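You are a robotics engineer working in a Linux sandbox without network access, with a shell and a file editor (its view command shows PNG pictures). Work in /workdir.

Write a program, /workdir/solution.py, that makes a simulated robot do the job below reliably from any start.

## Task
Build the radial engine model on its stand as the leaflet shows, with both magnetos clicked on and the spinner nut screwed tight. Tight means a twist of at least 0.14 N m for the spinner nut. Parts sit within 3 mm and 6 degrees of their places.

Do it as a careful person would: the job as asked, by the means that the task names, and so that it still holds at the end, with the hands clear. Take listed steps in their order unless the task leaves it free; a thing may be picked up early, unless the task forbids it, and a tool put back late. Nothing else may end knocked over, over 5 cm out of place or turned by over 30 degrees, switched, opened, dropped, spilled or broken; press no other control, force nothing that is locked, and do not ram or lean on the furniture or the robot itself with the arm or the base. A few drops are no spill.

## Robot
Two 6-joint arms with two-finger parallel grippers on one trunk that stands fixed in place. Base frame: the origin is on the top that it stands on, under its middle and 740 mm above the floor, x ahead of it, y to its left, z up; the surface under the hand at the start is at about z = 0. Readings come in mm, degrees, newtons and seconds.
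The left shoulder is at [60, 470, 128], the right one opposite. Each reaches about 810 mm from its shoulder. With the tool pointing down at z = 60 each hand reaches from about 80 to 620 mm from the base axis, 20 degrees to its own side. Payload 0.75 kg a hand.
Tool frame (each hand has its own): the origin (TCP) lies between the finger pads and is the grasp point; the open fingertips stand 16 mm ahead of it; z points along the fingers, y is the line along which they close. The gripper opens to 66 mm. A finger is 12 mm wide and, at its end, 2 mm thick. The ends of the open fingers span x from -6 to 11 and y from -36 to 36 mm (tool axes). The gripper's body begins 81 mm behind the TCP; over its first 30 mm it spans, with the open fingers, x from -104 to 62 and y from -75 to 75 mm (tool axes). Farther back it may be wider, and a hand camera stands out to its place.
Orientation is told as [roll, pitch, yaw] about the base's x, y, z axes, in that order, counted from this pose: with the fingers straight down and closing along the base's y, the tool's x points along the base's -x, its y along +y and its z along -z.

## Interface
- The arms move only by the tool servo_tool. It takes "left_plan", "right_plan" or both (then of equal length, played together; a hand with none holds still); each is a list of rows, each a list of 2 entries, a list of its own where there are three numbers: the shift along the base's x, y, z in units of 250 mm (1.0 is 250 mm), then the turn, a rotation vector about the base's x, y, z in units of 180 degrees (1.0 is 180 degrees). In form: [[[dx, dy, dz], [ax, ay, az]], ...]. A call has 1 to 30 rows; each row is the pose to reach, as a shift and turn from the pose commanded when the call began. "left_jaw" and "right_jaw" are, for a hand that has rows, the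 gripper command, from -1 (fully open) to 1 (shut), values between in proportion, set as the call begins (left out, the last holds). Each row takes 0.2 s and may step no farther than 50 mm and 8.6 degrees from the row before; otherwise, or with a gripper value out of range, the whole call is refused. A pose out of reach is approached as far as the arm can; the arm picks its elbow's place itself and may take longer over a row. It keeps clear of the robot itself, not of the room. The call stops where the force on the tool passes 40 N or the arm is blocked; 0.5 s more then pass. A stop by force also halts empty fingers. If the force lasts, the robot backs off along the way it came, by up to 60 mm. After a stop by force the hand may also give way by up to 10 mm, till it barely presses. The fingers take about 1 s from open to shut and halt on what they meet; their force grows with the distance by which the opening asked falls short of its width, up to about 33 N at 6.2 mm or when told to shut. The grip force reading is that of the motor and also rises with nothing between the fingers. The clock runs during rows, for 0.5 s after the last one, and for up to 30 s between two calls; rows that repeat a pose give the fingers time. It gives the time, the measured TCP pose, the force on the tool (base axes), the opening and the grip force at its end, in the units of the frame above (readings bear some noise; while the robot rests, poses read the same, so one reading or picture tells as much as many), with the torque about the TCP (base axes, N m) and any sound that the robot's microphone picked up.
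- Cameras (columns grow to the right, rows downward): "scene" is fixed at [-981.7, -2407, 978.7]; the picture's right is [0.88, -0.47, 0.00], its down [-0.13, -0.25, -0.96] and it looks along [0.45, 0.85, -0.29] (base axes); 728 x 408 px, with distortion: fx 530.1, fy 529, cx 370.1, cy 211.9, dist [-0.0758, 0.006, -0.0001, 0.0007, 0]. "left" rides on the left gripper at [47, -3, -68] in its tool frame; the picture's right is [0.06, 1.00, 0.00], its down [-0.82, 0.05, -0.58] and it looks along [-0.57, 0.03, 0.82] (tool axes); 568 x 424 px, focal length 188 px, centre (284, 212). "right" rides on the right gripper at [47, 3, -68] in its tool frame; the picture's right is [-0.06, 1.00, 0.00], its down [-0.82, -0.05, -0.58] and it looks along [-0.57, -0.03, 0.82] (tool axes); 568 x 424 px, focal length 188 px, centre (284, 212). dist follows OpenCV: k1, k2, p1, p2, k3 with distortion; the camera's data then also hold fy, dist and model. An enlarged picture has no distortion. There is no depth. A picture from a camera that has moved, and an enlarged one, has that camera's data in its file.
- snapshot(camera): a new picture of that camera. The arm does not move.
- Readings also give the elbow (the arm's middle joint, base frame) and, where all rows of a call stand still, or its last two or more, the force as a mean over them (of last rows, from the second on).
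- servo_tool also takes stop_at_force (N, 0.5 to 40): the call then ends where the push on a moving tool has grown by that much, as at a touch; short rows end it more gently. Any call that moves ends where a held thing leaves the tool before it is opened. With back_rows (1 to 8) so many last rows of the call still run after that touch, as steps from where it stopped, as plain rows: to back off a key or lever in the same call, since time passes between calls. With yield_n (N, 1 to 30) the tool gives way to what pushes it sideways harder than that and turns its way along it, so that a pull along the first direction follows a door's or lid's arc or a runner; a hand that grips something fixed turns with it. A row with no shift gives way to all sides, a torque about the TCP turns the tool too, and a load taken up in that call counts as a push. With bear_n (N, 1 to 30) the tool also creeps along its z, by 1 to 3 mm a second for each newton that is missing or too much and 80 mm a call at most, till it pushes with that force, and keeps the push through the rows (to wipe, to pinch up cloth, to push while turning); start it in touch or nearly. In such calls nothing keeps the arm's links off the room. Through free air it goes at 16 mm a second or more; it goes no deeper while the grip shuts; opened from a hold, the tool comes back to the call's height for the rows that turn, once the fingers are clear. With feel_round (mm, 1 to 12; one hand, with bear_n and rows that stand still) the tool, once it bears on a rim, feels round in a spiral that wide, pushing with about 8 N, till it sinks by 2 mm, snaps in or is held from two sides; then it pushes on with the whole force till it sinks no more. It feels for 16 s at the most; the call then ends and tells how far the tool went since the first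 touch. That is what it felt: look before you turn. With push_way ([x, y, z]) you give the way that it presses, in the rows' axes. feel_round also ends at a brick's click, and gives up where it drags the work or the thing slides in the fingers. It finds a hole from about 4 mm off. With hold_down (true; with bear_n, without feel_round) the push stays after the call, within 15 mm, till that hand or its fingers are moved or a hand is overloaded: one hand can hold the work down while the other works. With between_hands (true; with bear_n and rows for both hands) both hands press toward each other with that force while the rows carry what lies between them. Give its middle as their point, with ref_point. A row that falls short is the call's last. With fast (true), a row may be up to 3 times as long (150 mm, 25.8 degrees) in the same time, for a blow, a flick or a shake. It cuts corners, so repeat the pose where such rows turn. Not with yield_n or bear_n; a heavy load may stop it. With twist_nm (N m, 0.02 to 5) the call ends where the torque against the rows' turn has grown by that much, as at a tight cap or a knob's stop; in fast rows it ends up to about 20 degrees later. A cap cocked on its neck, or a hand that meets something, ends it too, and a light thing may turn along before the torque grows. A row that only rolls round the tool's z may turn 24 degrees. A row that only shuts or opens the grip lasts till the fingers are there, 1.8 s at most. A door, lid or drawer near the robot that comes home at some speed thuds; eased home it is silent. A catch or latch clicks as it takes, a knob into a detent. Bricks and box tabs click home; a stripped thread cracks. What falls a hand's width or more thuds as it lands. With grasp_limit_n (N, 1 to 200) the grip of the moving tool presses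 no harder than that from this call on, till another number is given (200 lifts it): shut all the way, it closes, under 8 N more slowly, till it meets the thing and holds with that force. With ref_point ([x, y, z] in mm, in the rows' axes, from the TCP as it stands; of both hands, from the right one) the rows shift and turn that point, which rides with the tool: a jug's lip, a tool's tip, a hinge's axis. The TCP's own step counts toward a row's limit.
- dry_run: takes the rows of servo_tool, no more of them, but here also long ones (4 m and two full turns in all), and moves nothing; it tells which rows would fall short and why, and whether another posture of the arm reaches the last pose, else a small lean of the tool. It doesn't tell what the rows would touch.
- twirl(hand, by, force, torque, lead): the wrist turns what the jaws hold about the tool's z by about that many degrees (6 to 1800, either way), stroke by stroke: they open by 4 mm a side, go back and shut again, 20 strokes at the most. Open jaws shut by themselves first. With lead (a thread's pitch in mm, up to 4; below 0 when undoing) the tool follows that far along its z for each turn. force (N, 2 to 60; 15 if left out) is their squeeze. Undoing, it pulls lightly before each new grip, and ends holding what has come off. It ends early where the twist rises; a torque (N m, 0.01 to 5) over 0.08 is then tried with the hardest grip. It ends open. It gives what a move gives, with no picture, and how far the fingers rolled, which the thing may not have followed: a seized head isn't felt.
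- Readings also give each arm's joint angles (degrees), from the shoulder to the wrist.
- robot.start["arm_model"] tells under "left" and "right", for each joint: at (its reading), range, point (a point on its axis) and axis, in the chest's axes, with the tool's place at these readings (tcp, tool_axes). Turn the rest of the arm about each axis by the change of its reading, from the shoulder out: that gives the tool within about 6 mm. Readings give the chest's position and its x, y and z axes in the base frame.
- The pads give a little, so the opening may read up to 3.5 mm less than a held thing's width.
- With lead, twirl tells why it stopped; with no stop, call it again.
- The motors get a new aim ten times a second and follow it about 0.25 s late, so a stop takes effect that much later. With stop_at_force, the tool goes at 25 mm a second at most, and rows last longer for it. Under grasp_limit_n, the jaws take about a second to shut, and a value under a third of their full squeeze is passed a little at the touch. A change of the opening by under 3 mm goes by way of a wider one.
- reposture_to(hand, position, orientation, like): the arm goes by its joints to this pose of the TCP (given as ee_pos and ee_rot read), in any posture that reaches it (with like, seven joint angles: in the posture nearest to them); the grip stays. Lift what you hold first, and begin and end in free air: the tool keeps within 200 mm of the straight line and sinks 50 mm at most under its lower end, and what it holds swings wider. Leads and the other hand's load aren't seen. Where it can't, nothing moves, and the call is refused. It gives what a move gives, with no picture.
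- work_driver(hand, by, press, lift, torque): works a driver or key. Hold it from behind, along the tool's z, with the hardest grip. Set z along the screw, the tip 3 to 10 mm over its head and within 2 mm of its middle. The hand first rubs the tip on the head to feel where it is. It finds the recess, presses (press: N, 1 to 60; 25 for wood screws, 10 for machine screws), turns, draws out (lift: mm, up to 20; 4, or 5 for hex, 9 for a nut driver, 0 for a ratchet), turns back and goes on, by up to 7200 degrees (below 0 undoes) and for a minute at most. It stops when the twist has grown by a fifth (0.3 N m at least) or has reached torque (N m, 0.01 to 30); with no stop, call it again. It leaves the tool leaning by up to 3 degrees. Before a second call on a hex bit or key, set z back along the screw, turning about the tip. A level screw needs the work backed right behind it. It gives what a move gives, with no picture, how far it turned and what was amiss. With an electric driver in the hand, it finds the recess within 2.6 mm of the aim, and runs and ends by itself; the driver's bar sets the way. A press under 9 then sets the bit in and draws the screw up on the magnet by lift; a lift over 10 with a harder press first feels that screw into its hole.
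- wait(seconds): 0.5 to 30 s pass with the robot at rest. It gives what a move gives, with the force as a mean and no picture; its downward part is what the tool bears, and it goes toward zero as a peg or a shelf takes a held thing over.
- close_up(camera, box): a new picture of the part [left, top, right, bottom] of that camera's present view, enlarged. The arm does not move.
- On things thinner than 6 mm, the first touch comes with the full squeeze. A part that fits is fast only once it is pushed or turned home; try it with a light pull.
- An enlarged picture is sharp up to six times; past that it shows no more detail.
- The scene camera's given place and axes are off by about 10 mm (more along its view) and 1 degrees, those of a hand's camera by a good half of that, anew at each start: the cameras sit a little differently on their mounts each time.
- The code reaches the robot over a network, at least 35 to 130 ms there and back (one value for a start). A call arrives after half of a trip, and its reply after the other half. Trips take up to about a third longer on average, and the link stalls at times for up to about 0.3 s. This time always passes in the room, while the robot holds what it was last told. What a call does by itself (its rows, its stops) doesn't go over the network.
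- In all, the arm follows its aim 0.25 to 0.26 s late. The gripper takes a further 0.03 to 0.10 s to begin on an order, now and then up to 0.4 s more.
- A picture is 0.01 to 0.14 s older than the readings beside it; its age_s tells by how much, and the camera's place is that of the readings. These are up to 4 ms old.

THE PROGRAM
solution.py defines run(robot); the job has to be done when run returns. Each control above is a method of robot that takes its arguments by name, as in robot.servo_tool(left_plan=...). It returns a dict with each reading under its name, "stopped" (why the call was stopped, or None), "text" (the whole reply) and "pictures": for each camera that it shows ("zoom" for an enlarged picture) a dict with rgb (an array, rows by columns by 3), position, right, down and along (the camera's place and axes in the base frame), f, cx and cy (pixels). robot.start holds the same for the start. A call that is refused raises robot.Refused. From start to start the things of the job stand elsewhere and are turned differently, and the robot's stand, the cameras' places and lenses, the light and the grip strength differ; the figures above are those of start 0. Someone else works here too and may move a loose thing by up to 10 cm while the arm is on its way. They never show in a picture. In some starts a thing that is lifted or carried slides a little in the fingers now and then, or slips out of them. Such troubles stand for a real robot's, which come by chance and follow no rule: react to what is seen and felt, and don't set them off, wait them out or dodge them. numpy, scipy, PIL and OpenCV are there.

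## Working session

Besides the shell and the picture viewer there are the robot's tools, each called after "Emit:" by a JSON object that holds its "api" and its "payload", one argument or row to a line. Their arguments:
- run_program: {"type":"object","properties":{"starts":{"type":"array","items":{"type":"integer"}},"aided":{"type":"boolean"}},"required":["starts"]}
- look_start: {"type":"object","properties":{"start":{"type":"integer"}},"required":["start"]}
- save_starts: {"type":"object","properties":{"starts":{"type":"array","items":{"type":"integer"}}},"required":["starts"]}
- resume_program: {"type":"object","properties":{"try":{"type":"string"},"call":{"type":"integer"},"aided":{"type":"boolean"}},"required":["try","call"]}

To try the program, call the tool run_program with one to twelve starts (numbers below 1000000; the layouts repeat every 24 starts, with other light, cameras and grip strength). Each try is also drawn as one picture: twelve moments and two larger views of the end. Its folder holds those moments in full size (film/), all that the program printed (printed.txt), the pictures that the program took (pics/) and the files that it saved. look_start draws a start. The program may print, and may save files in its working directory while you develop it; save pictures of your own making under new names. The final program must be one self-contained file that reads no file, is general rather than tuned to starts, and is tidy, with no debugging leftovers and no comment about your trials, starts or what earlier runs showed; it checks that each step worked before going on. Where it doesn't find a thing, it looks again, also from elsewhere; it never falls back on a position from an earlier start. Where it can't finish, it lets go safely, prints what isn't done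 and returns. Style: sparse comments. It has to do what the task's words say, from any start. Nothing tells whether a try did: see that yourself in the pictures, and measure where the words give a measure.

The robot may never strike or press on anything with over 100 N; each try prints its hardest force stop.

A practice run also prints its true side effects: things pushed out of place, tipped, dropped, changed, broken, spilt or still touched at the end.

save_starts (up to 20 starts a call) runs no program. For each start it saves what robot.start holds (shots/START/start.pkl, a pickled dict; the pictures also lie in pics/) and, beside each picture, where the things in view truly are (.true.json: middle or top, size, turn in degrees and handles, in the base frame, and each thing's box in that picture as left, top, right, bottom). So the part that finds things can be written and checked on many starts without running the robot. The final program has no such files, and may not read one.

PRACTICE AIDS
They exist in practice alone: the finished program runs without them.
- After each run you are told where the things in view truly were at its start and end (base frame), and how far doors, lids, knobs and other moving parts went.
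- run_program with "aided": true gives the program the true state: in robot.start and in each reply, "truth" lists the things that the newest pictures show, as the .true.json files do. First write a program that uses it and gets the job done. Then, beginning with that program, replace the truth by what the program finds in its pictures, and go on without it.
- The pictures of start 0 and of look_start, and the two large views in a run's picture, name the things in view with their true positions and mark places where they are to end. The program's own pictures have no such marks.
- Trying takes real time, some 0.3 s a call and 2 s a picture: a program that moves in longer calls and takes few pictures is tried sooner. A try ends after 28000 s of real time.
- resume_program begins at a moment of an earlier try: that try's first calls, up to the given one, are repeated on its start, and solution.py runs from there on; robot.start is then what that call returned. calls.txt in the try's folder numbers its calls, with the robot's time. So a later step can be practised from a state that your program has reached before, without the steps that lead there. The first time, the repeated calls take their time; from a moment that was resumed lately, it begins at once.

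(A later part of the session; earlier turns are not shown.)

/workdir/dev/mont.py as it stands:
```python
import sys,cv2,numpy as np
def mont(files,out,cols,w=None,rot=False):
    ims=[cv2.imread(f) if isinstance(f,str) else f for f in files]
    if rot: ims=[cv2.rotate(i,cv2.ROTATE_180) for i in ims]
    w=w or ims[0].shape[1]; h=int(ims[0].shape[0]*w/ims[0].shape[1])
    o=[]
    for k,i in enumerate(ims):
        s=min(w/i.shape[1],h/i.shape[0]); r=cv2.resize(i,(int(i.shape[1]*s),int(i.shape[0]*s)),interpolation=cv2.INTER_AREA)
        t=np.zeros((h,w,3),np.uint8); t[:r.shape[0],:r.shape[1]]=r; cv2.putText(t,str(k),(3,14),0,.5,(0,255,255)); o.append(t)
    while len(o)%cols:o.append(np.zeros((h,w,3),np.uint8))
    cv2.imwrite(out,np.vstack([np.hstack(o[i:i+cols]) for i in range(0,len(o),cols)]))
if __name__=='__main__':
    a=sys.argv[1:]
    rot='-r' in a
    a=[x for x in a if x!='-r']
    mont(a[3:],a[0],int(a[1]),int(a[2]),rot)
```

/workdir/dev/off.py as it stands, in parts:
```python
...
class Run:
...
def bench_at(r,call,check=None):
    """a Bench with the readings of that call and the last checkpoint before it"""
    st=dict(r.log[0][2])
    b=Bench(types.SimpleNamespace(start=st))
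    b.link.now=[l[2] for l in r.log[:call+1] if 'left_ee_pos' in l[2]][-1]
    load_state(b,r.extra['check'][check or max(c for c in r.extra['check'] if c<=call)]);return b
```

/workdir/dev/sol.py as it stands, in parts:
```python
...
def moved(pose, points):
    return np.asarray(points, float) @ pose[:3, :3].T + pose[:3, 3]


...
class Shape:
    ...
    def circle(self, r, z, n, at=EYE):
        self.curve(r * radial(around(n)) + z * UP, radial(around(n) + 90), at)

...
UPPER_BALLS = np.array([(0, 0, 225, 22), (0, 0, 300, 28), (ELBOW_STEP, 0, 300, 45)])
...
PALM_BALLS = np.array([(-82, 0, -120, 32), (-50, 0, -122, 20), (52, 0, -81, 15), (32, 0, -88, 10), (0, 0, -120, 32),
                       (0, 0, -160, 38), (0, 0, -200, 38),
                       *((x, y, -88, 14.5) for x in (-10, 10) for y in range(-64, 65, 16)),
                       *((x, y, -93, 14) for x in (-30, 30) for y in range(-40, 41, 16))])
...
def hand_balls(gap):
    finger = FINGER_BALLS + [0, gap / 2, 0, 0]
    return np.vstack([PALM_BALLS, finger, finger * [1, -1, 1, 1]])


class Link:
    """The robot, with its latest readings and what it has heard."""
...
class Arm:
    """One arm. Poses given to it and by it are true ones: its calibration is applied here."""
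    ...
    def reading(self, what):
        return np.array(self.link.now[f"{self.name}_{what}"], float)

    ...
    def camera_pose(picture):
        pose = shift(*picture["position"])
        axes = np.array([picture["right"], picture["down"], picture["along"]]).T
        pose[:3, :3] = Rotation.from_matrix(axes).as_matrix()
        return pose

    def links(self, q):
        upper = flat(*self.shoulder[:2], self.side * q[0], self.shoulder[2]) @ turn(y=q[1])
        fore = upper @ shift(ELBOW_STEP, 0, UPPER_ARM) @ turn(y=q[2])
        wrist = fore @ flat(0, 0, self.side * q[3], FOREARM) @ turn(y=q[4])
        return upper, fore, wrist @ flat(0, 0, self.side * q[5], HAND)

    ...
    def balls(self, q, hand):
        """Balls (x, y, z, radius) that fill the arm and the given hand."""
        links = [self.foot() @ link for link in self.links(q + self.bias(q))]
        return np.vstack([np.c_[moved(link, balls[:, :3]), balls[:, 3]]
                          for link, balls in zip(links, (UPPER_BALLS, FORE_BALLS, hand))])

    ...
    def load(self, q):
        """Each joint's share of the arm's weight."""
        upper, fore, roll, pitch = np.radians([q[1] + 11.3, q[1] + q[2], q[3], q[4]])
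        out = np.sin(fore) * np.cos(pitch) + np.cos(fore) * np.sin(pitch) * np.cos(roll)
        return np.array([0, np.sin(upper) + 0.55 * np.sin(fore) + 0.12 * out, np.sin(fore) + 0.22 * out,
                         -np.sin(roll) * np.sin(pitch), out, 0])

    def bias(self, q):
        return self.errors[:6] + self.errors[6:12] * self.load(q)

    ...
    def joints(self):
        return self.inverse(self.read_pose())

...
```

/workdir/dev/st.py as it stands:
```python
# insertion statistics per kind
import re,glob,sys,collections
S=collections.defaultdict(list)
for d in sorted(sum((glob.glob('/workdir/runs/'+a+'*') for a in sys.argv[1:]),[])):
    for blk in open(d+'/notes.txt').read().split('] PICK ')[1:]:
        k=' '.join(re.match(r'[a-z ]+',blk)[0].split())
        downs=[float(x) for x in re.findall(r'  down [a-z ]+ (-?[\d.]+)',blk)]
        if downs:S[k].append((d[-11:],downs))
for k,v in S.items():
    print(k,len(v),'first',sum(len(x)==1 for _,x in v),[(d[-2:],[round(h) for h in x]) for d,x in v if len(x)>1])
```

```bash
cd /workdir/dev; for s in 61 62 71; do echo == $s; grep -B7 TROUBLE ../runs/034_start$s/notes.txt | cut -c1-190; done; python3 st.py 034 | tail -30
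```

```text
== 61
[c448 v125 t906]   down gear housing 0.05 [ 0.43 -0.68  0.05  0.2  -0.34 -0.01]
[c452 v126 t912]   seated gear housing 0.62 [ 0.39 -0.7   0.53  0.17 -0.06  0.  ]
[c452 v126 t912] PICK brass spacer 4.62 right 2.42 [ 633.28 -180.77] 
[c455 v127 t921]   lying brass spacer 0.65 [-0.17 -1.55 -0.07  0.07  0.03  2.36]
[c456 v127 t922]    settle [  0.4    1.25 -12.81] 0.24 [-0.04 -0.89 -0.85 -0.6   1.63  0.71]
[c457 v127 t926]    settle [ 0.07  0.66 -2.65] 0.46 [-0.   -0.52  0.57 -0.13 -0.5   0.03]
[c459 v127 t930]   grasp [-0.64  0.52  1.44 -0.23  0.09 -0.04] [ 0.19  0.25  2.37 -0.19  0.19  0.05] 0.10 25.6
[c461 v127 t935] TROUBLE the fingers did not shut on the brass spacer as they should
== 62
[c128 v36 t253]   down cylinder 1.74 [ 0.58  0.41  1.69 -0.    0.1   0.02]
[c132 v37 t259]   seated cylinder 0.49 [ 1.13  0.11  1.59  0.29  0.67 -0.13]
[c132 v37 t259] PICK cylinder 4.79 left 0.31 [313.23 391.64] 
[c136 v38 t270]   lying cylinder 0.47 [-0.14 -0.64  0.36 -0.04  0.    0.66]
[c137 v38 t271]    settle [  0.57  -1.07 -11.08] 0.28 [-0.05 -1.42 -0.92 -0.29  2.5   0.1 ]
[c138 v38 t275]    settle [0.39 0.14 0.99] 0.16 [-0.02  0.17  0.05  0.07 -0.07 -0.05]
[c140 v38 t279]   grasp [ 0.61 -0.11  0.82  0.04  0.15 -0.02] [ 1.28 -0.    1.86 -0.08  0.55 -0.02] 0.10 17.4
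[c142 v38 t284] TROUBLE the fingers did not shut on the cylinder as they should
--
[c513 v138 t1078]   > servo_tool None the left upper arm leant on something, up to 11 N
[c513 v138 t1078]    settle [  0.17  -0.62 -10.3 ] 0.57 [-0.22 -0.81 -1.59 -0.1   2.98 -0.06]
[c514 v138 t1082]   > servo_tool None the left upper arm leant on something, up to 14 N
[c514 v138 t1082]    settle [ 0.14 -1.12 -0.24] 0.59 [-0.15  0.44 -0.3  -0.22  0.41  0.09]
[c515 v138 t1087]   > servo_tool None the left upper arm leant on something, up to 21 N
[c515 v138 t1087]    settle [ 0.97 -0.13  1.47] 0.36 [-0.19  0.27  0.18  0.09 -0.12 -0.38]
[c516 v138 t1090]   > servo_tool None left hand out of reach, approached as far as the arm can: row 11 (row 11: the arm would meet the robot's body; short by 7.0 mm and 0.0 degrees)
[c517 v138 t1092] TROUBLE the fingers did not get round the gear housing
== 71
[c304 v87 t582]    settle [ 0.22  0.13 -0.53] 0.20 [ 0.03 -0.22  0.25 -0.04 -0.22  0.09]
[c305 v87 t584]   lower -3.00 [ 0.5  -0.03  0.81  0.11 -0.09 -0.08] [ 0.3  1.  10.5] 25.90
[c306 v88 t584]   held cylinder 25.90 0.52 [ 0.27 -0.03  0.92 -0.55 -1.67  0.  ]
[c306 v88 t584]   down cylinder 1.17 [ 0.39 -0.13  0.39 -0.44  1.58 -0.09]
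[c310 v89 t590]   seated cylinder 0.49 [ 0.53 -0.1   1.06  0.36  0.48 -0.26]
[c310 v89 t590] PICK cylinder 12.50 left 11.23 [ 79.77 347.85] relay
[c313 v89 t599]   > dry_run None left hand would fall short: row 4 (row 4: the arm would meet the robot's body; short by 8.0 mm and 1.0 degrees; no clear posture reaches the last pose from h
[c313 v89 t599] TROUBLE the cylinder lies too near the robot
[c313 v89 t599] PICK cylinder 12.87 left 11.23 [ 79.77 347.85] relay
[c315 v89 t601]   > dry_run None left hand would fall short: row 4 (row 4: the arm would meet the robot's body; short by 7.0 mm and 3.0 degrees; no clear posture reaches the last pose from h
[c315 v89 t601] TROUBLE the cylinder lies too near the robot
[c315 v89 t601] PICK cylinder 15.00 left 13.73 [ 79.77 347.85] relay
[c317 v89 t604]   > dry_run None left hand would fall short: row 4 (row 4: the arm would meet the robot's body; short by 4.0 mm and 1.0 degrees; no clear posture reaches the last pose from h
[c317 v89 t604] TROUBLE the cylinder lies too near the robot
exhaust ring 10 first 10 []
cylinder 92 first 84 [('61', [3, -1]), ('63', [4, 1]), ('67', [10, 10]), ('67', [6, 10, 1]), ('70', [8, 0]), ('70', [3, -3]), ('71', [7, -1]), ('83', [10, 1])]
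front crankcase 10 first 7 [('62', [74, 73, 86, 0]), ('63', [74, 74, 75, 1]), ('64', [74, 1])]
ignition ring 10 first 9 [('63', [3, 4, 1])]
gear housing 9 first 8 [('71', [45, 0])]
brass spacer 9 first 7 [('61', [22, 1]), ('71', [34, 0])]
propeller 9 first 7 [('64', [11, 0]), ('67', [23, 0])]
spinner nut 9 first 9 []
```

```bash
cd /workdir/dev; awk -F'[c ]' '$2>=505 && $2<=535' ../runs/034_start62/notes.txt | cut -c1-220; grep -c leant ../runs/0[23]*/notes.txt | grep -v ':0'; grep -E 'gear housing \[|cylinder \[' ../runs/034_start62/notes.txt | cut -c1-330;  awk -F'[c ]' '$2>=459 && $2<=475' ../runs/034_start61/notes.txt | grep -v settle | cut -c1-220
```

```text
[c505 v137 t1065] PICK gear housing 2.73 left 0.31 [162.29 362.63] 
[c508 v137 t1074]   > dry_run None every row is in reach
[c509 v137 t1074]   > dry_run None every row is in reach
[c510 v137 t1074]   > dry_run None every row is in reach
[c512 v138 t1077]   lying gear housing 0.57 [ 0.27  0.82  0.79 -0.01 -0.18  1.27]
[c513 v138 t1078]   > servo_tool None the left upper arm leant on something, up to 11 N
[c513 v138 t1078]    settle [  0.17  -0.62 -10.3 ] 0.57 [-0.22 -0.81 -1.59 -0.1   2.98 -0.06]
[c514 v138 t1082]   > servo_tool None the left upper arm leant on something, up to 14 N
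[c514 v138 t1082]    settle [ 0.14 -1.12 -0.24] 0.59 [-0.15  0.44 -0.3  -0.22  0.41  0.09]
[c515 v138 t1087]   > servo_tool None the left upper arm leant on something, up to 21 N
[c515 v138 t1087]    settle [ 0.97 -0.13  1.47] 0.36 [-0.19  0.27  0.18  0.09 -0.12 -0.38]
[c516 v138 t1090]   > servo_tool None left hand out of reach, approached as far as the arm can: row 11 (row 11: the arm would meet the robot's body; short by 7.0 mm and 0.0 degrees)
[c517 v138 t1092] TROUBLE the fingers did not get round the gear housing
[c517 v138 t1092] PICK gear housing 2.74 left 1.23 [162.57 363.45] 
[c519 v138 t1095]   > dry_run None every row is in reach
[c520 v138 t1095]   > dry_run None every row is in reach
[c521 v138 t1095]   > dry_run None every row is in reach
[c523 v139 t1098]   lying gear housing 0.82 [-0.03 -0.46  0.61  0.   -0.   -0.  ]
[c524 v139 t1100]    settle [  1.41   1.46 -12.07] 0.64 [ 0.51 -1.81 -1.1   0.    3.49  0.69]
[c525 v139 t1104]    settle [0.95 0.19 0.36] 0.33 [ 0.3   0.05  0.1  -0.18  0.03  0.28]
[c527 v139 t1108]   grasp [0.12 0.83 0.06 0.09 0.2  0.14] [0.25 0.84 0.54 0.08 0.3  0.14] 34.70 21.6
[c529 v140 t1110]   held gear housing 34.70 0.58 [ 0.36 -0.11  0.57  0.72  0.02  0.26]
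[c529 v140 t1110] DELIVER 1.25 [333.33  25.61  81.4 ]
[c532 v141 t1117]   held gear housing 34.70 0.86 [ 0.06  0.18 -0.1  -0.78  0.43 -0.27]
[c533 v142 t1117]   stand (0.42526835, 780) 0.69 [-0.6   0.39  0.35  0.13 -0.02  0.13]
[c533 v142 t1117]    settle [ -0.55   0.42 -14.08] 1.03 [-0.15  1.   -4.27  0.49  3.93  1.39]
[c534 v142 t1121]    settle [-0.9   0.7  -0.31] 0.34 [ 0.15 -0.06  0.   -0.15 -0.27  0.02]
[c535 v142 t1126]    settle [ 0.07 -0.05 -1.05] 0.09 [-0.03 -0.06 -0.08  0.06  0.1   0.06]
../runs/034_start62/notes.txt:3
[c80 v21 t102] cylinder [(0.53, array([135., 168.])), (0.53, array([312., 240.])), (0.52, array([163., 250.])), (0.5, array([286., 471.])), (0.49, array([423., 342.])), (0.49, array([458., 245.])), (0.49, array([379., 265.])), (0.49, array([313., 392.])), (0.39, array([553., 308.])), (0.09, array([ 456., -290.]))]
[c85 v23 t137] gear housing [(0.81, array([162., 363.])), (0.14, array([423., 421.]))]
[c152 v40 t291] cylinder [(0.51, array([238., 353.])), (0.1, array([441., 270.]))]
[c459 v127 t930]   grasp [-0.64  0.52  1.44 -0.23  0.09 -0.04] [ 0.19  0.25  2.37 -0.19  0.19  0.05] 0.10 25.6
[c461 v127 t935] TROUBLE the fingers did not shut on the brass spacer as they should
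[c472 v129 t945] brass spacer [(0.85, array([ 547., -151.]))]
[c472 v129 t945] PICK brass spacer 4.48 right 2.42 [ 547.47 -150.75] 
[c474 v130 t949]   lying brass spacer 0.79 [-0.12 -1.26 -0.56  0.06  0.01 -2.88]
```

```bash
cd /workdir/dev; cat hook.py | head -80; cat > /tmp/a.py <<'E'
from off import *
r=Run('034_start62')
b=bench_at(r,512);a=b.left
for c in list(range(511,518))+list(range(522,529)):
    if 'left_ee_pos' not in r.log[c][2]: continue
    b.link.now=r.log[c][2]
    q=a.joints();L=a.links(q+a.bias(q));L0=a.links(q)
    rel=inv(L[0])@L[2]
    P=moved(rel,PALM_BALLS[:,:3]);i=np.argsort(P[:,0]-PALM_BALLS[:,3])[:2]
    print(c,q.round(1),[(PALM_BALLS[k],P[k].round()) for k in i],a.reading('force'), 'leant' in r.log[c][2]['text'])
print(a.errors.round(1))
print(r.log[515][2]['text'])
E
PYTHONPATH=.:$PYTHONPATH python3 /tmp/a.py
```

```text
# ---- dev only
import pickle as _pk, time as _tm, traceback as _tb
LOG=[];VIEWS=[];NOTES=[];EXTRA={}
np.set_printoptions(precision=2,suppress=True,linewidth=200,legacy='1.25')
_t0=_tm.time()
def note(*a):
    t=next((r['time'] for n,k,r in LOG[::-1] if 'time' in r),0)
    s='[c%d v%d t%.0f] '%(len(LOG)-1,len(VIEWS)-1,t)+' '.join('%.2f'%x if isinstance(x,(float,np.floating)) else str(x) for x in a)
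    NOTES.append(s)
    if LOG: open('notes.txt','a').write(s+'\n')
    else: print(s)
class _Rec:
    def __init__(s,robot):
        s._r=robot;s.start=robot.start;s.Refused=robot.Refused
        if RESUME:
            s.start={**RESUME[0],**robot.start,'pictures':{k:dict(v,rgb=np.zeros((424,568,3))) for k,v in RESUME[0]['pictures'].items()}}
        LOG.append(('start',{},s._strip(s.start)))
    def _strip(s,r):
        o=dict(r);o['pictures']={k:{a:b for a,b in v.items() if a!='rgb'} for k,v in r.get('pictures',{}).items()};return o
    def __getattr__(s,n):
        def f(**k):
            try: r=getattr(s._r,n)(**k)
            except s.Refused as e:
                LOG.append((n,k,{'text':'refused '+str(e)}));note('REFUSED',n,e);raise
            LOG.append((n,k,s._strip(r)))
            odd=[l for l in r['text'].split('\n') if not l.startswith(('left_','right_','time','chest','left joints','right joints','hardest press','stops so far'))]
            if n not in('snapshot','close_up') and (odd or r['stopped']): note('  >',n,r['stopped'],' | '.join(odd))
            return r
        return f
_vi=View.__init__
def _vinit(s,picture,arm,joints):
    _vi(s,picture,arm,joints)
    if LOG:
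        s.id=len(VIEWS);VIEWS.append(dict(arm=arm.name,joints=joints,gap=arm.gap,errors=arm.errors.copy(),mount=arm.given_mount,call=len(LOG)-1,png=cv2.imencode('.png',picture['rgb'],[cv2.IMWRITE_PNG_COMPRESSION,1])[1],pic={k:v for k,v in picture.items() if k!='rgb'}))
View.__init__=_vinit
def show(v,shape,pose,others=()):
    if not LOG: return
    im=np.ascontiguousarray(v.rgb[...,::-1]);P,u,n=v.outline(shape,pose,others)
    if len(P):
        c,st=v.edges_near(u,n,3);w=(st*np.exp(-.5*(c-(u*n).sum(1,keepdims=True))**2)).sum(1)
        for p,ww in zip(u,w): cv2.circle(im,tuple(int(x) for x in p*16),12,(0,255,0) if ww>.3 else (0,0,255),-1,cv2.LINE_AA,4)
    VIEWS[v.id].setdefault('shown',[]).append((pose,cv2.imencode('.jpg',cv2.rotate(im,cv2.ROTATE_180))[1]))
def _state(b):
    return dict(errors=[a.errors for a in b.arms],arm=[(a.command,a.trail,a.given_mount) for a in b.arms],held=[(b.things.index(a.held),a.hold,a.grip.tool,a.grip.width) if a.held else None for a in b.arms],stand=b.stand,leaflet=b.leaflet,wall=b.wall,
        things=[(KINDS.index(t.kind),t.pose,None if t.seat is None else [s is t.seat for s in t.kind.seats].index(True)) for t in b.things])
def checkpoint(b):
    EXTRA.setdefault('check',{})[len(LOG)-1]=_state(b)
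def load_state(b,s):
    for a,e,m in zip(b.arms,s['errors'],s['arm']): a.errors=e;a.command,a.trail,a.given_mount=m
    b.stand,b.leaflet,b.wall=s['stand'],s['leaflet'],s['wall'];b.things=[]
    for k,p,i in s['things']:
        t=Thing(KINDS[k],p);t.seat=None if i is None else t.kind.seats[i];b.things.append(t)
    for a,h in zip(b.arms,s.get('held',())):
        if h: a.held,a.hold,a.grip=b.things[h[0]],h[1],Grip(*h[2:])
_prepare=prepare
def prepare(b):
    if not restore(b): _prepare(b)
def restore(b):
    if RESUME: load_state(b,RESUME[1])
    return bool(RESUME)
RESUME=None
_run=run
def run(robot):
    try: _run(_Rec(robot))
    except Exception: note(_tb.format_exc());print(_tb.format_exc()[-150:])
    finally:
        note('real s',_tm.time()-_t0,'cpu',_tm.process_time(),'rss',__import__('resource').getrusage(0).ru_maxrss>>10);_pk.dump((LOG,VIEWS,EXTRA),open('log.pkl','wb'))
511 [ 39.3 -24.8 145.3   4.2  68.2  19.4] [(array([ 52.,   0., -81.,  15.]), array([129., -29., -17.])), (array([ 30.,  40., -93.,  14.]), array([137.,  17., -12.]))] [ 2.6 -4.  -0.6] False
513 [ 38.3 -25.6 143.9   4.   71.4  19.5] [(array([ 52.,   0., -81.,  15.]), array([132., -29., -10.])), (array([ 30.,  40., -93.,  14.]), array([141.,  17.,  -5.]))] [ 3.7 -4.  -6.3] True
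514 [ 38.4 -24.3 145.2   3.9  68.9  19.7] [(array([ 52.,   0., -81.,  15.]), array([129., -29., -16.])), (array([ 30.,  40., -93.,  14.]), array([137.,  17., -11.]))] [-0.1 -0.9  3.2] True
515 [ 38.4 -24.5 145.6   4.2  68.3  19.2] [(array([ 52.,   0., -81.,  15.]), array([127., -29., -18.])), (array([ 30.,  40., -93.,  14.]), array([135.,  17., -13.]))] [-0.3 -0.2  2. ] True
516 [ 39.4 -18.7 151.3   4.9  56.5  18.6] [(array([ 52.,   0., -81.,  15.]), array([110., -30., -44.])), (array([ 30.,  40., -93.,  14.]), array([117.,  16., -38.]))] [ 0.7 -1.3  1.7] False
517 [ 38.6 -24.8 145.7   4.2  68.4  19.6] [(array([ 52.,   0., -81.,  15.]), array([126., -29., -18.])), (array([ 30.,  40., -93.,  14.]), array([135.,  17., -13.]))] [-0.5 -0.3 -3.5] False
522 [ 46.2 -13.4 138.6   0.2  75.3  -0.8] [(array([ 52.,   0., -81.,  15.]), array([151.,  -3.,   6.])), (array([ 30.,  40., -93.,  14.]), array([175.,  38.,   4.]))] [ 1.6 -0.4  2.3] False
524 [ 46.2 -12.2 143.2   0.2  69.6  -0.9] [(array([ 52.,   0., -81.,  15.]), array([134.,  -2., -11.])), (array([ 30.,  40., -93.,  14.]), array([158.,  38., -13.]))] [-0.6 -2.   2.3] False
525 [ 46.  -10.4 144.4   0.   66.1  -1.3] [(array([ 52.,   0., -81.,  15.]), array([132.,  -2., -19.])), (array([ 30.,  40., -93.,  14.]), array([156.,  39., -20.]))] [-0.1 -1.3  2.3] False
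526 [ 45.4  -6.9 145.6   0.2  61.5  -2.1] [(array([ 52.,   0., -81.,  15.]), array([132.,  -1., -29.])), (array([ 30.,  40., -93.,  14.]), array([156.,  39., -28.]))] [0.  0.1 1.7] False
527 [ 45.4  -6.8 145.6   0.2  61.5  -2.1] [(array([ 52.,   0., -81.,  15.]), array([131.,  -1., -29.])), (array([ 30.,  40., -93.,  14.]), array([156.,  39., -28.]))] [ 0.1 -0.8  6.4] False
528 [ 45.7 -13.7 137.9   0.2  75.6  -1.8] [(array([ 52.,   0., -81.,  15.]), array([154.,  -2.,   8.])), (array([ 30.,  40., -93.,  14.]), array([179.,  39.,   6.]))] [-0.4  1.  -3.2] False
[-0.   0.6 -0.4  0.3 -0.   2.3  0.  -0.1 -0.  -0.1  0.  -0.  -1.7 -1.9 -3.7  0.1  0.1 -0.   0.3 -0.4 -1.3  0.1 -0.3 -0. ]
time: 1086.6
left_ee_pos: [172.2, 363.7, 74.0]
left_ee_rot: [-0.3, 10.2, -17.3]
left_force: [-0.3, -0.2, 2.0]
left_wrist_torque: [0.06, 0.02, -0.03]
left_finger_gap: 48.9
left_gripper_force: 0.1
left_joint angles: [38.4, -24.5, 0.0, 145.6, 4.2, 68.3, 19.2]
left_elbow: [5.8, 513.1, 425.4]
right_ee_pos: [306.5, -445.8, 252.5]
right_ee_rot: [1.8, 0.4, 3.7]
right_force: [2.1, 0.6, 1.0]
right_wrist_torque: [0.04, -0.06, 0.05]
right_finger_gap: 38.4
right_gripper_force: 0.1
right_joint angles: [4.1, -20.7, 0.0, 106.4, 1.8, 94.7, 0.5]
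right_elbow: [9.6, -474.0, 430.1]
left joints allow a turn about the tool's z of: [190.0, -150.0]
the left upper arm leant on something, up to 21 N
chest position: [-0.1, 0.0, 128.0]
chest axes: [[1.0, 0.0, 0.0], [0.0, 1.0, 0.0], [0.0, 0.0, 1.0]]
```

```bash
cd /workdir/dev; grep -H ' wall ' ../runs/03[34]_*/notes.txt ../runs/029*/notes.txt | cut -c1-120; grep ' leaflet' ../runs/034_start62/notes.txt; ls ../runs/034_start62/film
```

```text
../runs/033_start50/notes.txt:[c94 v27 t111] wall 0.79 [639. 641.]
../runs/033_start52/notes.txt:[c80 v21 t97] wall 0.68 [595. 597.]
../runs/033_start54/notes.txt:[c84 v23 t101] wall 0.81 [595. 597.]
../runs/033_start55/notes.txt:[c84 v23 t101] wall 0.79 [643. 645.]
../runs/033_start56/notes.txt:[c82 v22 t95] wall 0.76 [739. 741.]
../runs/033_start57/notes.txt:[c84 v23 t108] wall 0.71 [645. 647.]
../runs/033_start58/notes.txt:[c84 v23 t101] wall 0.80 [641. 643.]
../runs/033_start60/notes.txt:[c82 v22 t96] wall 0.69 [589. 591. 597. 599.]
../runs/033_start65/notes.txt:[c84 v23 t104] wall 0.66 [693. 695.]
../runs/033_start68/notes.txt:[c84 v23 t99] wall 0.80 [643. 645.]
../runs/034_start61/notes.txt:[c84 v23 t110] wall 0.76 [645. 647.]
../runs/034_start62/notes.txt:[c80 v21 t102] wall 0.79 [591. 593.]
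../runs/034_start63/notes.txt:[c82 v22 t100] wall 0.80 [595. 597.]
../runs/034_start64/notes.txt:[c82 v22 t101] wall 0.82 [595. 597.]
../runs/034_start66/notes.txt:[c84 v23 t110] wall 0.80 [643.]
../runs/034_start67/notes.txt:[c80 v21 t100] wall 0.77 [643. 645.]
../runs/034_start69/notes.txt:[c84 v23 t105] wall 0.79 [639. 641.]
../runs/034_start70/notes.txt:[c84 v23 t104] wall 0.78 [595. 597.]
../runs/034_start71/notes.txt:[c84 v23 t106] wall 0.77 [639. 641. 647.]
../runs/034_start83/notes.txt:[c84 v23 t107] wall 0.80 [641. 643.]
../runs/029_start42/notes.txt:[c84 v23 t96] wall 0.78 [641. 643.]
../runs/029_start48/notes.txt:[c84 v23 t95] wall 0.75 [743. 745.]
../runs/029_start49/notes.txt:[c84 v23 t97] wall 0.78 [641. 643. 647. 649.]
../runs/029_start50/notes.txt:[c84 v23 t95] wall 0.79 [639. 641.]
../runs/029_start51/notes.txt:[c84 v23 t98] wall 0.77 [693. 695.]
../runs/029_start52/notes.txt:[c90 v25 t104] wall 0.73 [595.]
../runs/029_start53/notes.txt:[c84 v23 t96] wall 0.79 [643. 645.]
../runs/029_start59/notes.txt:[c84 v23 t96] wall 0.81 [643. 645.]
../runs/029_start65/notes.txt:[c84 v23 t98] wall 0.67 [693. 695. 699.]
../runs/029_start68/notes.txt:[c144 v47 t201] wall 0.80 [643. 645.]
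[c80 v21 t102] leaflet [539.63  30.19   0.69   0.08  -0.05  -0.36] 0.85
00_0s.png
01_47s.png
02_89s.png
03_176s.png
04_250s.png
05_357s.png
06_554s.png
07_762s.png
08_989s.png
09_1164s.png
10_1359s.png
11_1521s.png
```

View /workdir/runs/034_start62/film.png

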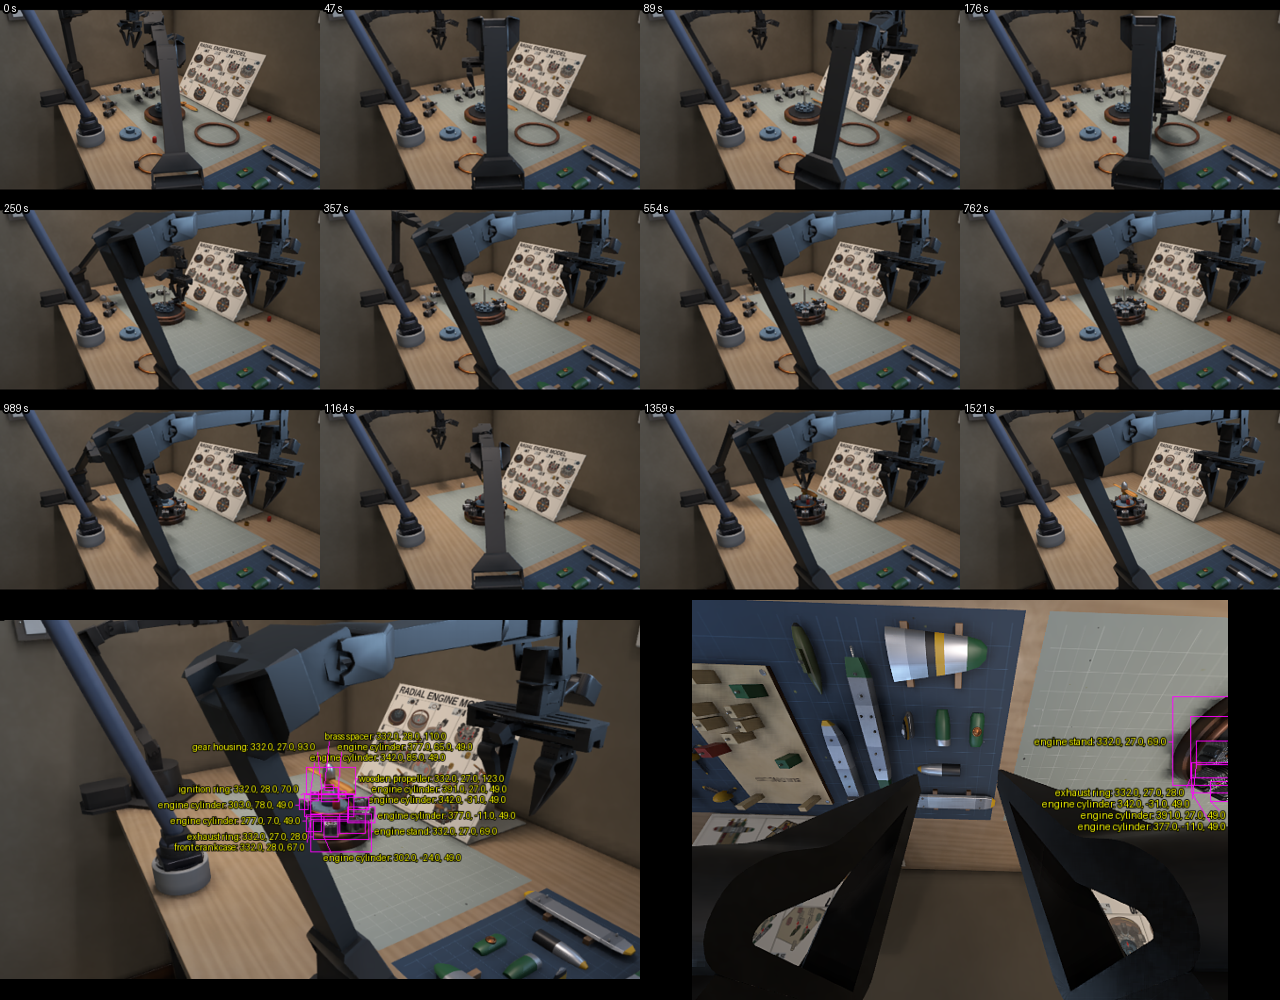

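```bash
cd /workdir/dev; cat > /tmp/a.py <<'E'
from off import *
for d in sorted(glob.glob('/workdir/runs/03[34]_*')+glob.glob('/workdir/runs/029_*')):
    r=Run(d)
    b=bench_at(r,max(r.extra['check']));a=b.left
    out=[]
    for c,(n,k,rep) in enumerate(r.log):
        if 'left_ee_pos' not in rep: continue
        b.link.now=rep
        q=a.joints();B=a.balls(q,hand_balls(a.gap))
        up=B[:3];i=np.argmax(up[:,1]+up[:,3]);j=np.argmax(B[3:,1]+B[3:,3])+3
        out.append((b.wall-up[i,1]-up[i,3],c,up[i,:3].round(),b.wall-B[j,1]-B[j,3],B[j,:3].round()))
    m=min(out,key=lambda o:o[0]);h=min(out,key=lambda o:o[3])
    print(d[-11:],b.wall,'elbow',round(m[0]),m[1],m[2],'hand',round(h[3]),h[1],h[4])
E
PYTHONPATH=.:$PYTHONPATH python3 /tmp/a.py; cat > /tmp/b.py <<'E'
import cv2,glob,numpy as np
ims=[cv2.resize(cv2.imread(glob.glob(f'/workdir/shots/{s}/pics/*scene.png')[0]),(485,272),interpolation=cv2.INTER_AREA) for s in (0,2,4,6,12,14,15,16,17,18,22,23)]
cv2.imwrite('/tmp/m.png',np.vstack([np.hstack(ims[i:i+3]) for i in range(0,12,3)]))
E
python3 /tmp/b.py
```

```text
029_start42 641.0 elbow 73 185 [-25. 540. 407.] hand 40 530 [446. 586. 163.]
029_start48 743.0 elbow 127 304 [-35. 588. 386.] hand 86 220 [278. 625. 143.]
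029_start49 641.0 elbow 21 288 [ 17. 592. 398.] hand 84 496 [331. 543. 135.]
029_start50 639.0 elbow 26 313 [ 22. 585. 402.] hand 15 144 [388. 610. 171.]
029_start51 693.0 elbow 23 341 [-54. 642. 346.] hand 40 281 [287. 638. 127.]
029_start52 595.0 elbow 20 660 [ 30. 547. 416.] hand 35 749 [287. 528. 361.]
029_start53 643.0 elbow 90 298 [-11. 525. 412.] hand 62 140 [420. 566. 110.]
029_start59 643.0 elbow 53 714 [ 34. 562. 411.] hand 40 91 [325. 571. 228.]
029_start65 693.0 elbow 61 885 [ -8. 604. 386.] hand 76 306 [349. 603. 112.]
029_start68 643.0 elbow 29 547 [ -8. 586. 396.] hand 40 342 [234. 571. 201.]
033_start50 639.0 elbow 24 256 [ 22. 587. 402.] hand 14 125 [388. 611. 170.]
033_start52 595.0 elbow 16 398 [ 49. 551. 415.] hand 47 50 [219. 533. 329.]
033_start54 595.0 elbow 20 296 [ -0. 547. 410.] hand 47 54 [219. 534. 327.]
033_start55 643.0 elbow 81 257 [ 62. 534. 421.] hand 22 231 [298. 589. 143.]
033_start56 739.0 elbow 138 301 [-22. 573. 396.] hand 4 326 [378. 703. 200.]
033_start57 645.0 elbow 39 333 [  1. 578. 401.] hand 83 597 [285. 530. 362.]
033_start58 641.0 elbow 31 206 [ 56. 582. 403.] hand 65 499 [230. 561. 158.]
033_start60 589.0 elbow 14 326 [ 87. 547. 415.] hand 39 52 [220. 535. 330.]
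033_start65 693.0 elbow 144 313 [ 37. 521. 422.] hand 76 284 [349. 602. 129.]
033_start68 643.0 elbow 27 476 [ -8. 588. 395.] hand 40 267 [233. 571. 173.]
034_start61 645.0 elbow 86 194 [ -6. 531. 413.] hand 47 130 [419. 584. 111.]
034_start62 591.0 elbow 15 513 [-40. 548. 398.] hand 37 263 [332. 522. 173.]
034_start63 595.0 elbow 33 210 [-33. 534. 406.] hand 41 512 [263. 540. 136.]
034_start64 595.0 elbow 15 326 [ 36. 552. 414.] hand 37 484 [403. 544. 136.]
034_start66 643.0 elbow 76 195 [-25. 539. 407.] hand 39 88 [495. 572. 219.]
034_start67 643.0 elbow 49 174 [-10. 566. 403.] hand 72 539 [462. 557. 106.]
034_start69 639.0 elbow 8 323 [ 51. 603. 396.] hand 90 49 [471. 534. 327.]
034_start70 595.0 elbow 8 294 [-13. 559. 403.] hand 46 54 [238. 534. 328.]
034_start71 639.0 elbow 22 470 [ 40. 589. 401.] hand 85 158 [494. 522. 202.]
034_start83 641.0 elbow 84 230 [ 27. 529. 418.] hand 33 96 [317. 576. 220.]
```

View /tmp/m.png

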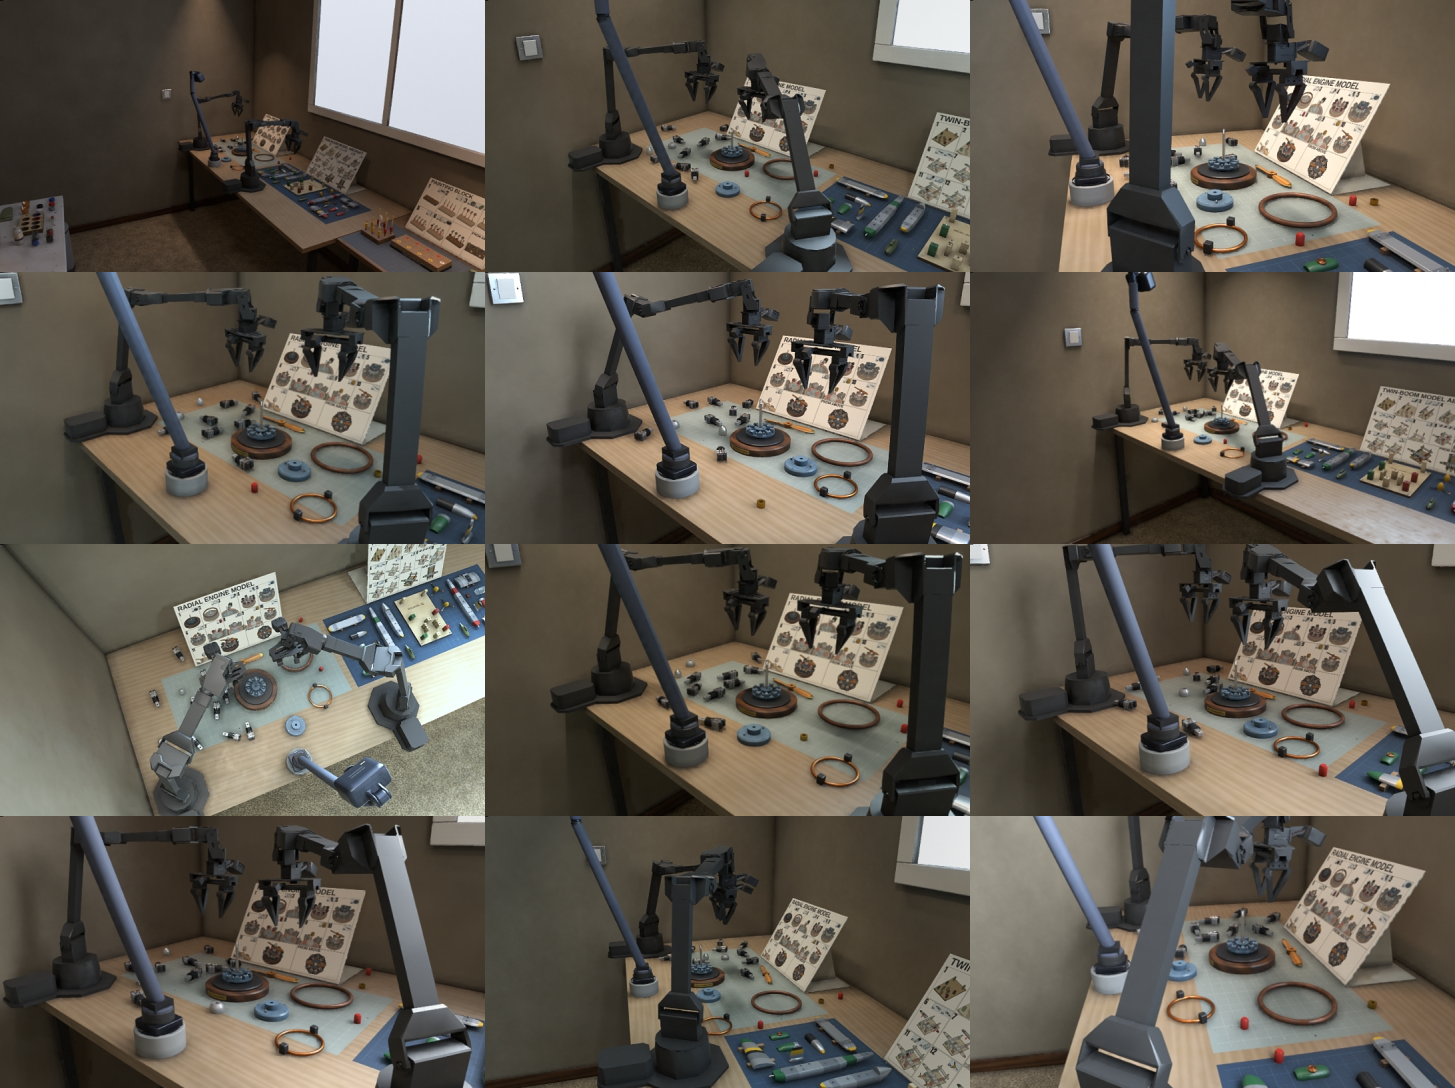

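```bash
cd /workdir/dev; ls /workdir/shots/14/pics; cat /workdir/shots/14/pics/*scene.json; echo; cat > /tmp/a.py <<'E'
from off import *
import pickle
for s,px in ((14,(103*1.5,65*1.5)),(12,(22*1.5,15*1.5)),(2,(43*1.5,47*1.5)),(0,(167*1.5,94*1.5))):
    st=pickle.load(open(f'/workdir/shots/{s}/start.pkl','rb'));p=st['pictures']['scene']
    d=np.array(p['along'])+np.array(p['right'])*(px[0]-p['cx'])/p['f']+np.array(p['down'])*(px[1]-p['cy'])/p['f']
    w={14:600,12:600,2:648,0:750}[s]
    print(s,(np.array(p['position'])+d*(w-p['position'][1])/d[1]).round())
ims=[]
for s,side in ((6,'right'),(17,'right'),(23,'right'),(18,'right'),(22,'right'),(16,'right')):
    st=pickle.load(open(f'/workdir/shots/{s}/start.pkl','rb'));p=st['pictures']['scene']
    a=Arm(Link(types.SimpleNamespace(start=st)),side);L=a.links(a.joints())[0]
    cam=a.camera_pose(p);im=cv2.resize(np.ascontiguousarray(p['rgb'][...,::-1]),None,fx=3,fy=3,interpolation=cv2.INTER_CUBIC)
    im=(255*(im/255.)**0.6).astype(np.uint8)
    def pr(P):
        l=moved(inv(cam)@L,np.atleast_2d(P));u=cv2.projectPoints(l,np.zeros(3),np.zeros(3),np.array([[p['f'],0,p['cx']],[0,p.get('fy',p['f']),p['cy']],[0,0,1.]]),np.array(p.get('dist',[0]*5),float))[0].reshape(-1,2)
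        return u[0]*3,l[0,2]
    for x,y,z,r in UPPER_BALLS:
        u,dz=pr((x,y,z));cv2.circle(im,tuple(int(v) for v in u),int(3*r*p['f']/dz),(0,255,0),1)
    u,_=pr((20,0,290));im=cv2.copyMakeBorder(im,300,300,300,300,0);x,y=(u+300).astype(int)
    ims.append(im[y-220:y+220,x-240:x+240])
cv2.imwrite('/tmp/m.png',np.vstack([np.hstack(ims[:3]),np.hstack(ims[3:])]))
E
PYTHONPATH=.:$PYTHONPATH python3 /tmp/a.py
```

```text
000_left.json
000_left.png
000_left.true.json
000_right.json
000_right.png
000_right.true.json
000_scene.json
000_scene.png
000_scene.true.json
{"position": [-875.1, -1161.2, 561.4], "right": [0.7161, -0.698, 0.0], "down": [-0.1827, -0.1875, -0.9651], "along": [0.6737, 0.6911, -0.2618], "f": 530.1, "cx": 370.1, "cy": 211.9, "fy": 529.0, "dist": [-0.0758, 0.006, -0.0001, 0.0007, 0], "model": "radial", "age_s": 0.079}
14 [-143.  600.  469.]
12 [-133.  600.  445.]
2 [-86. 648. 417.]
0 [-115.  750.  473.]
```

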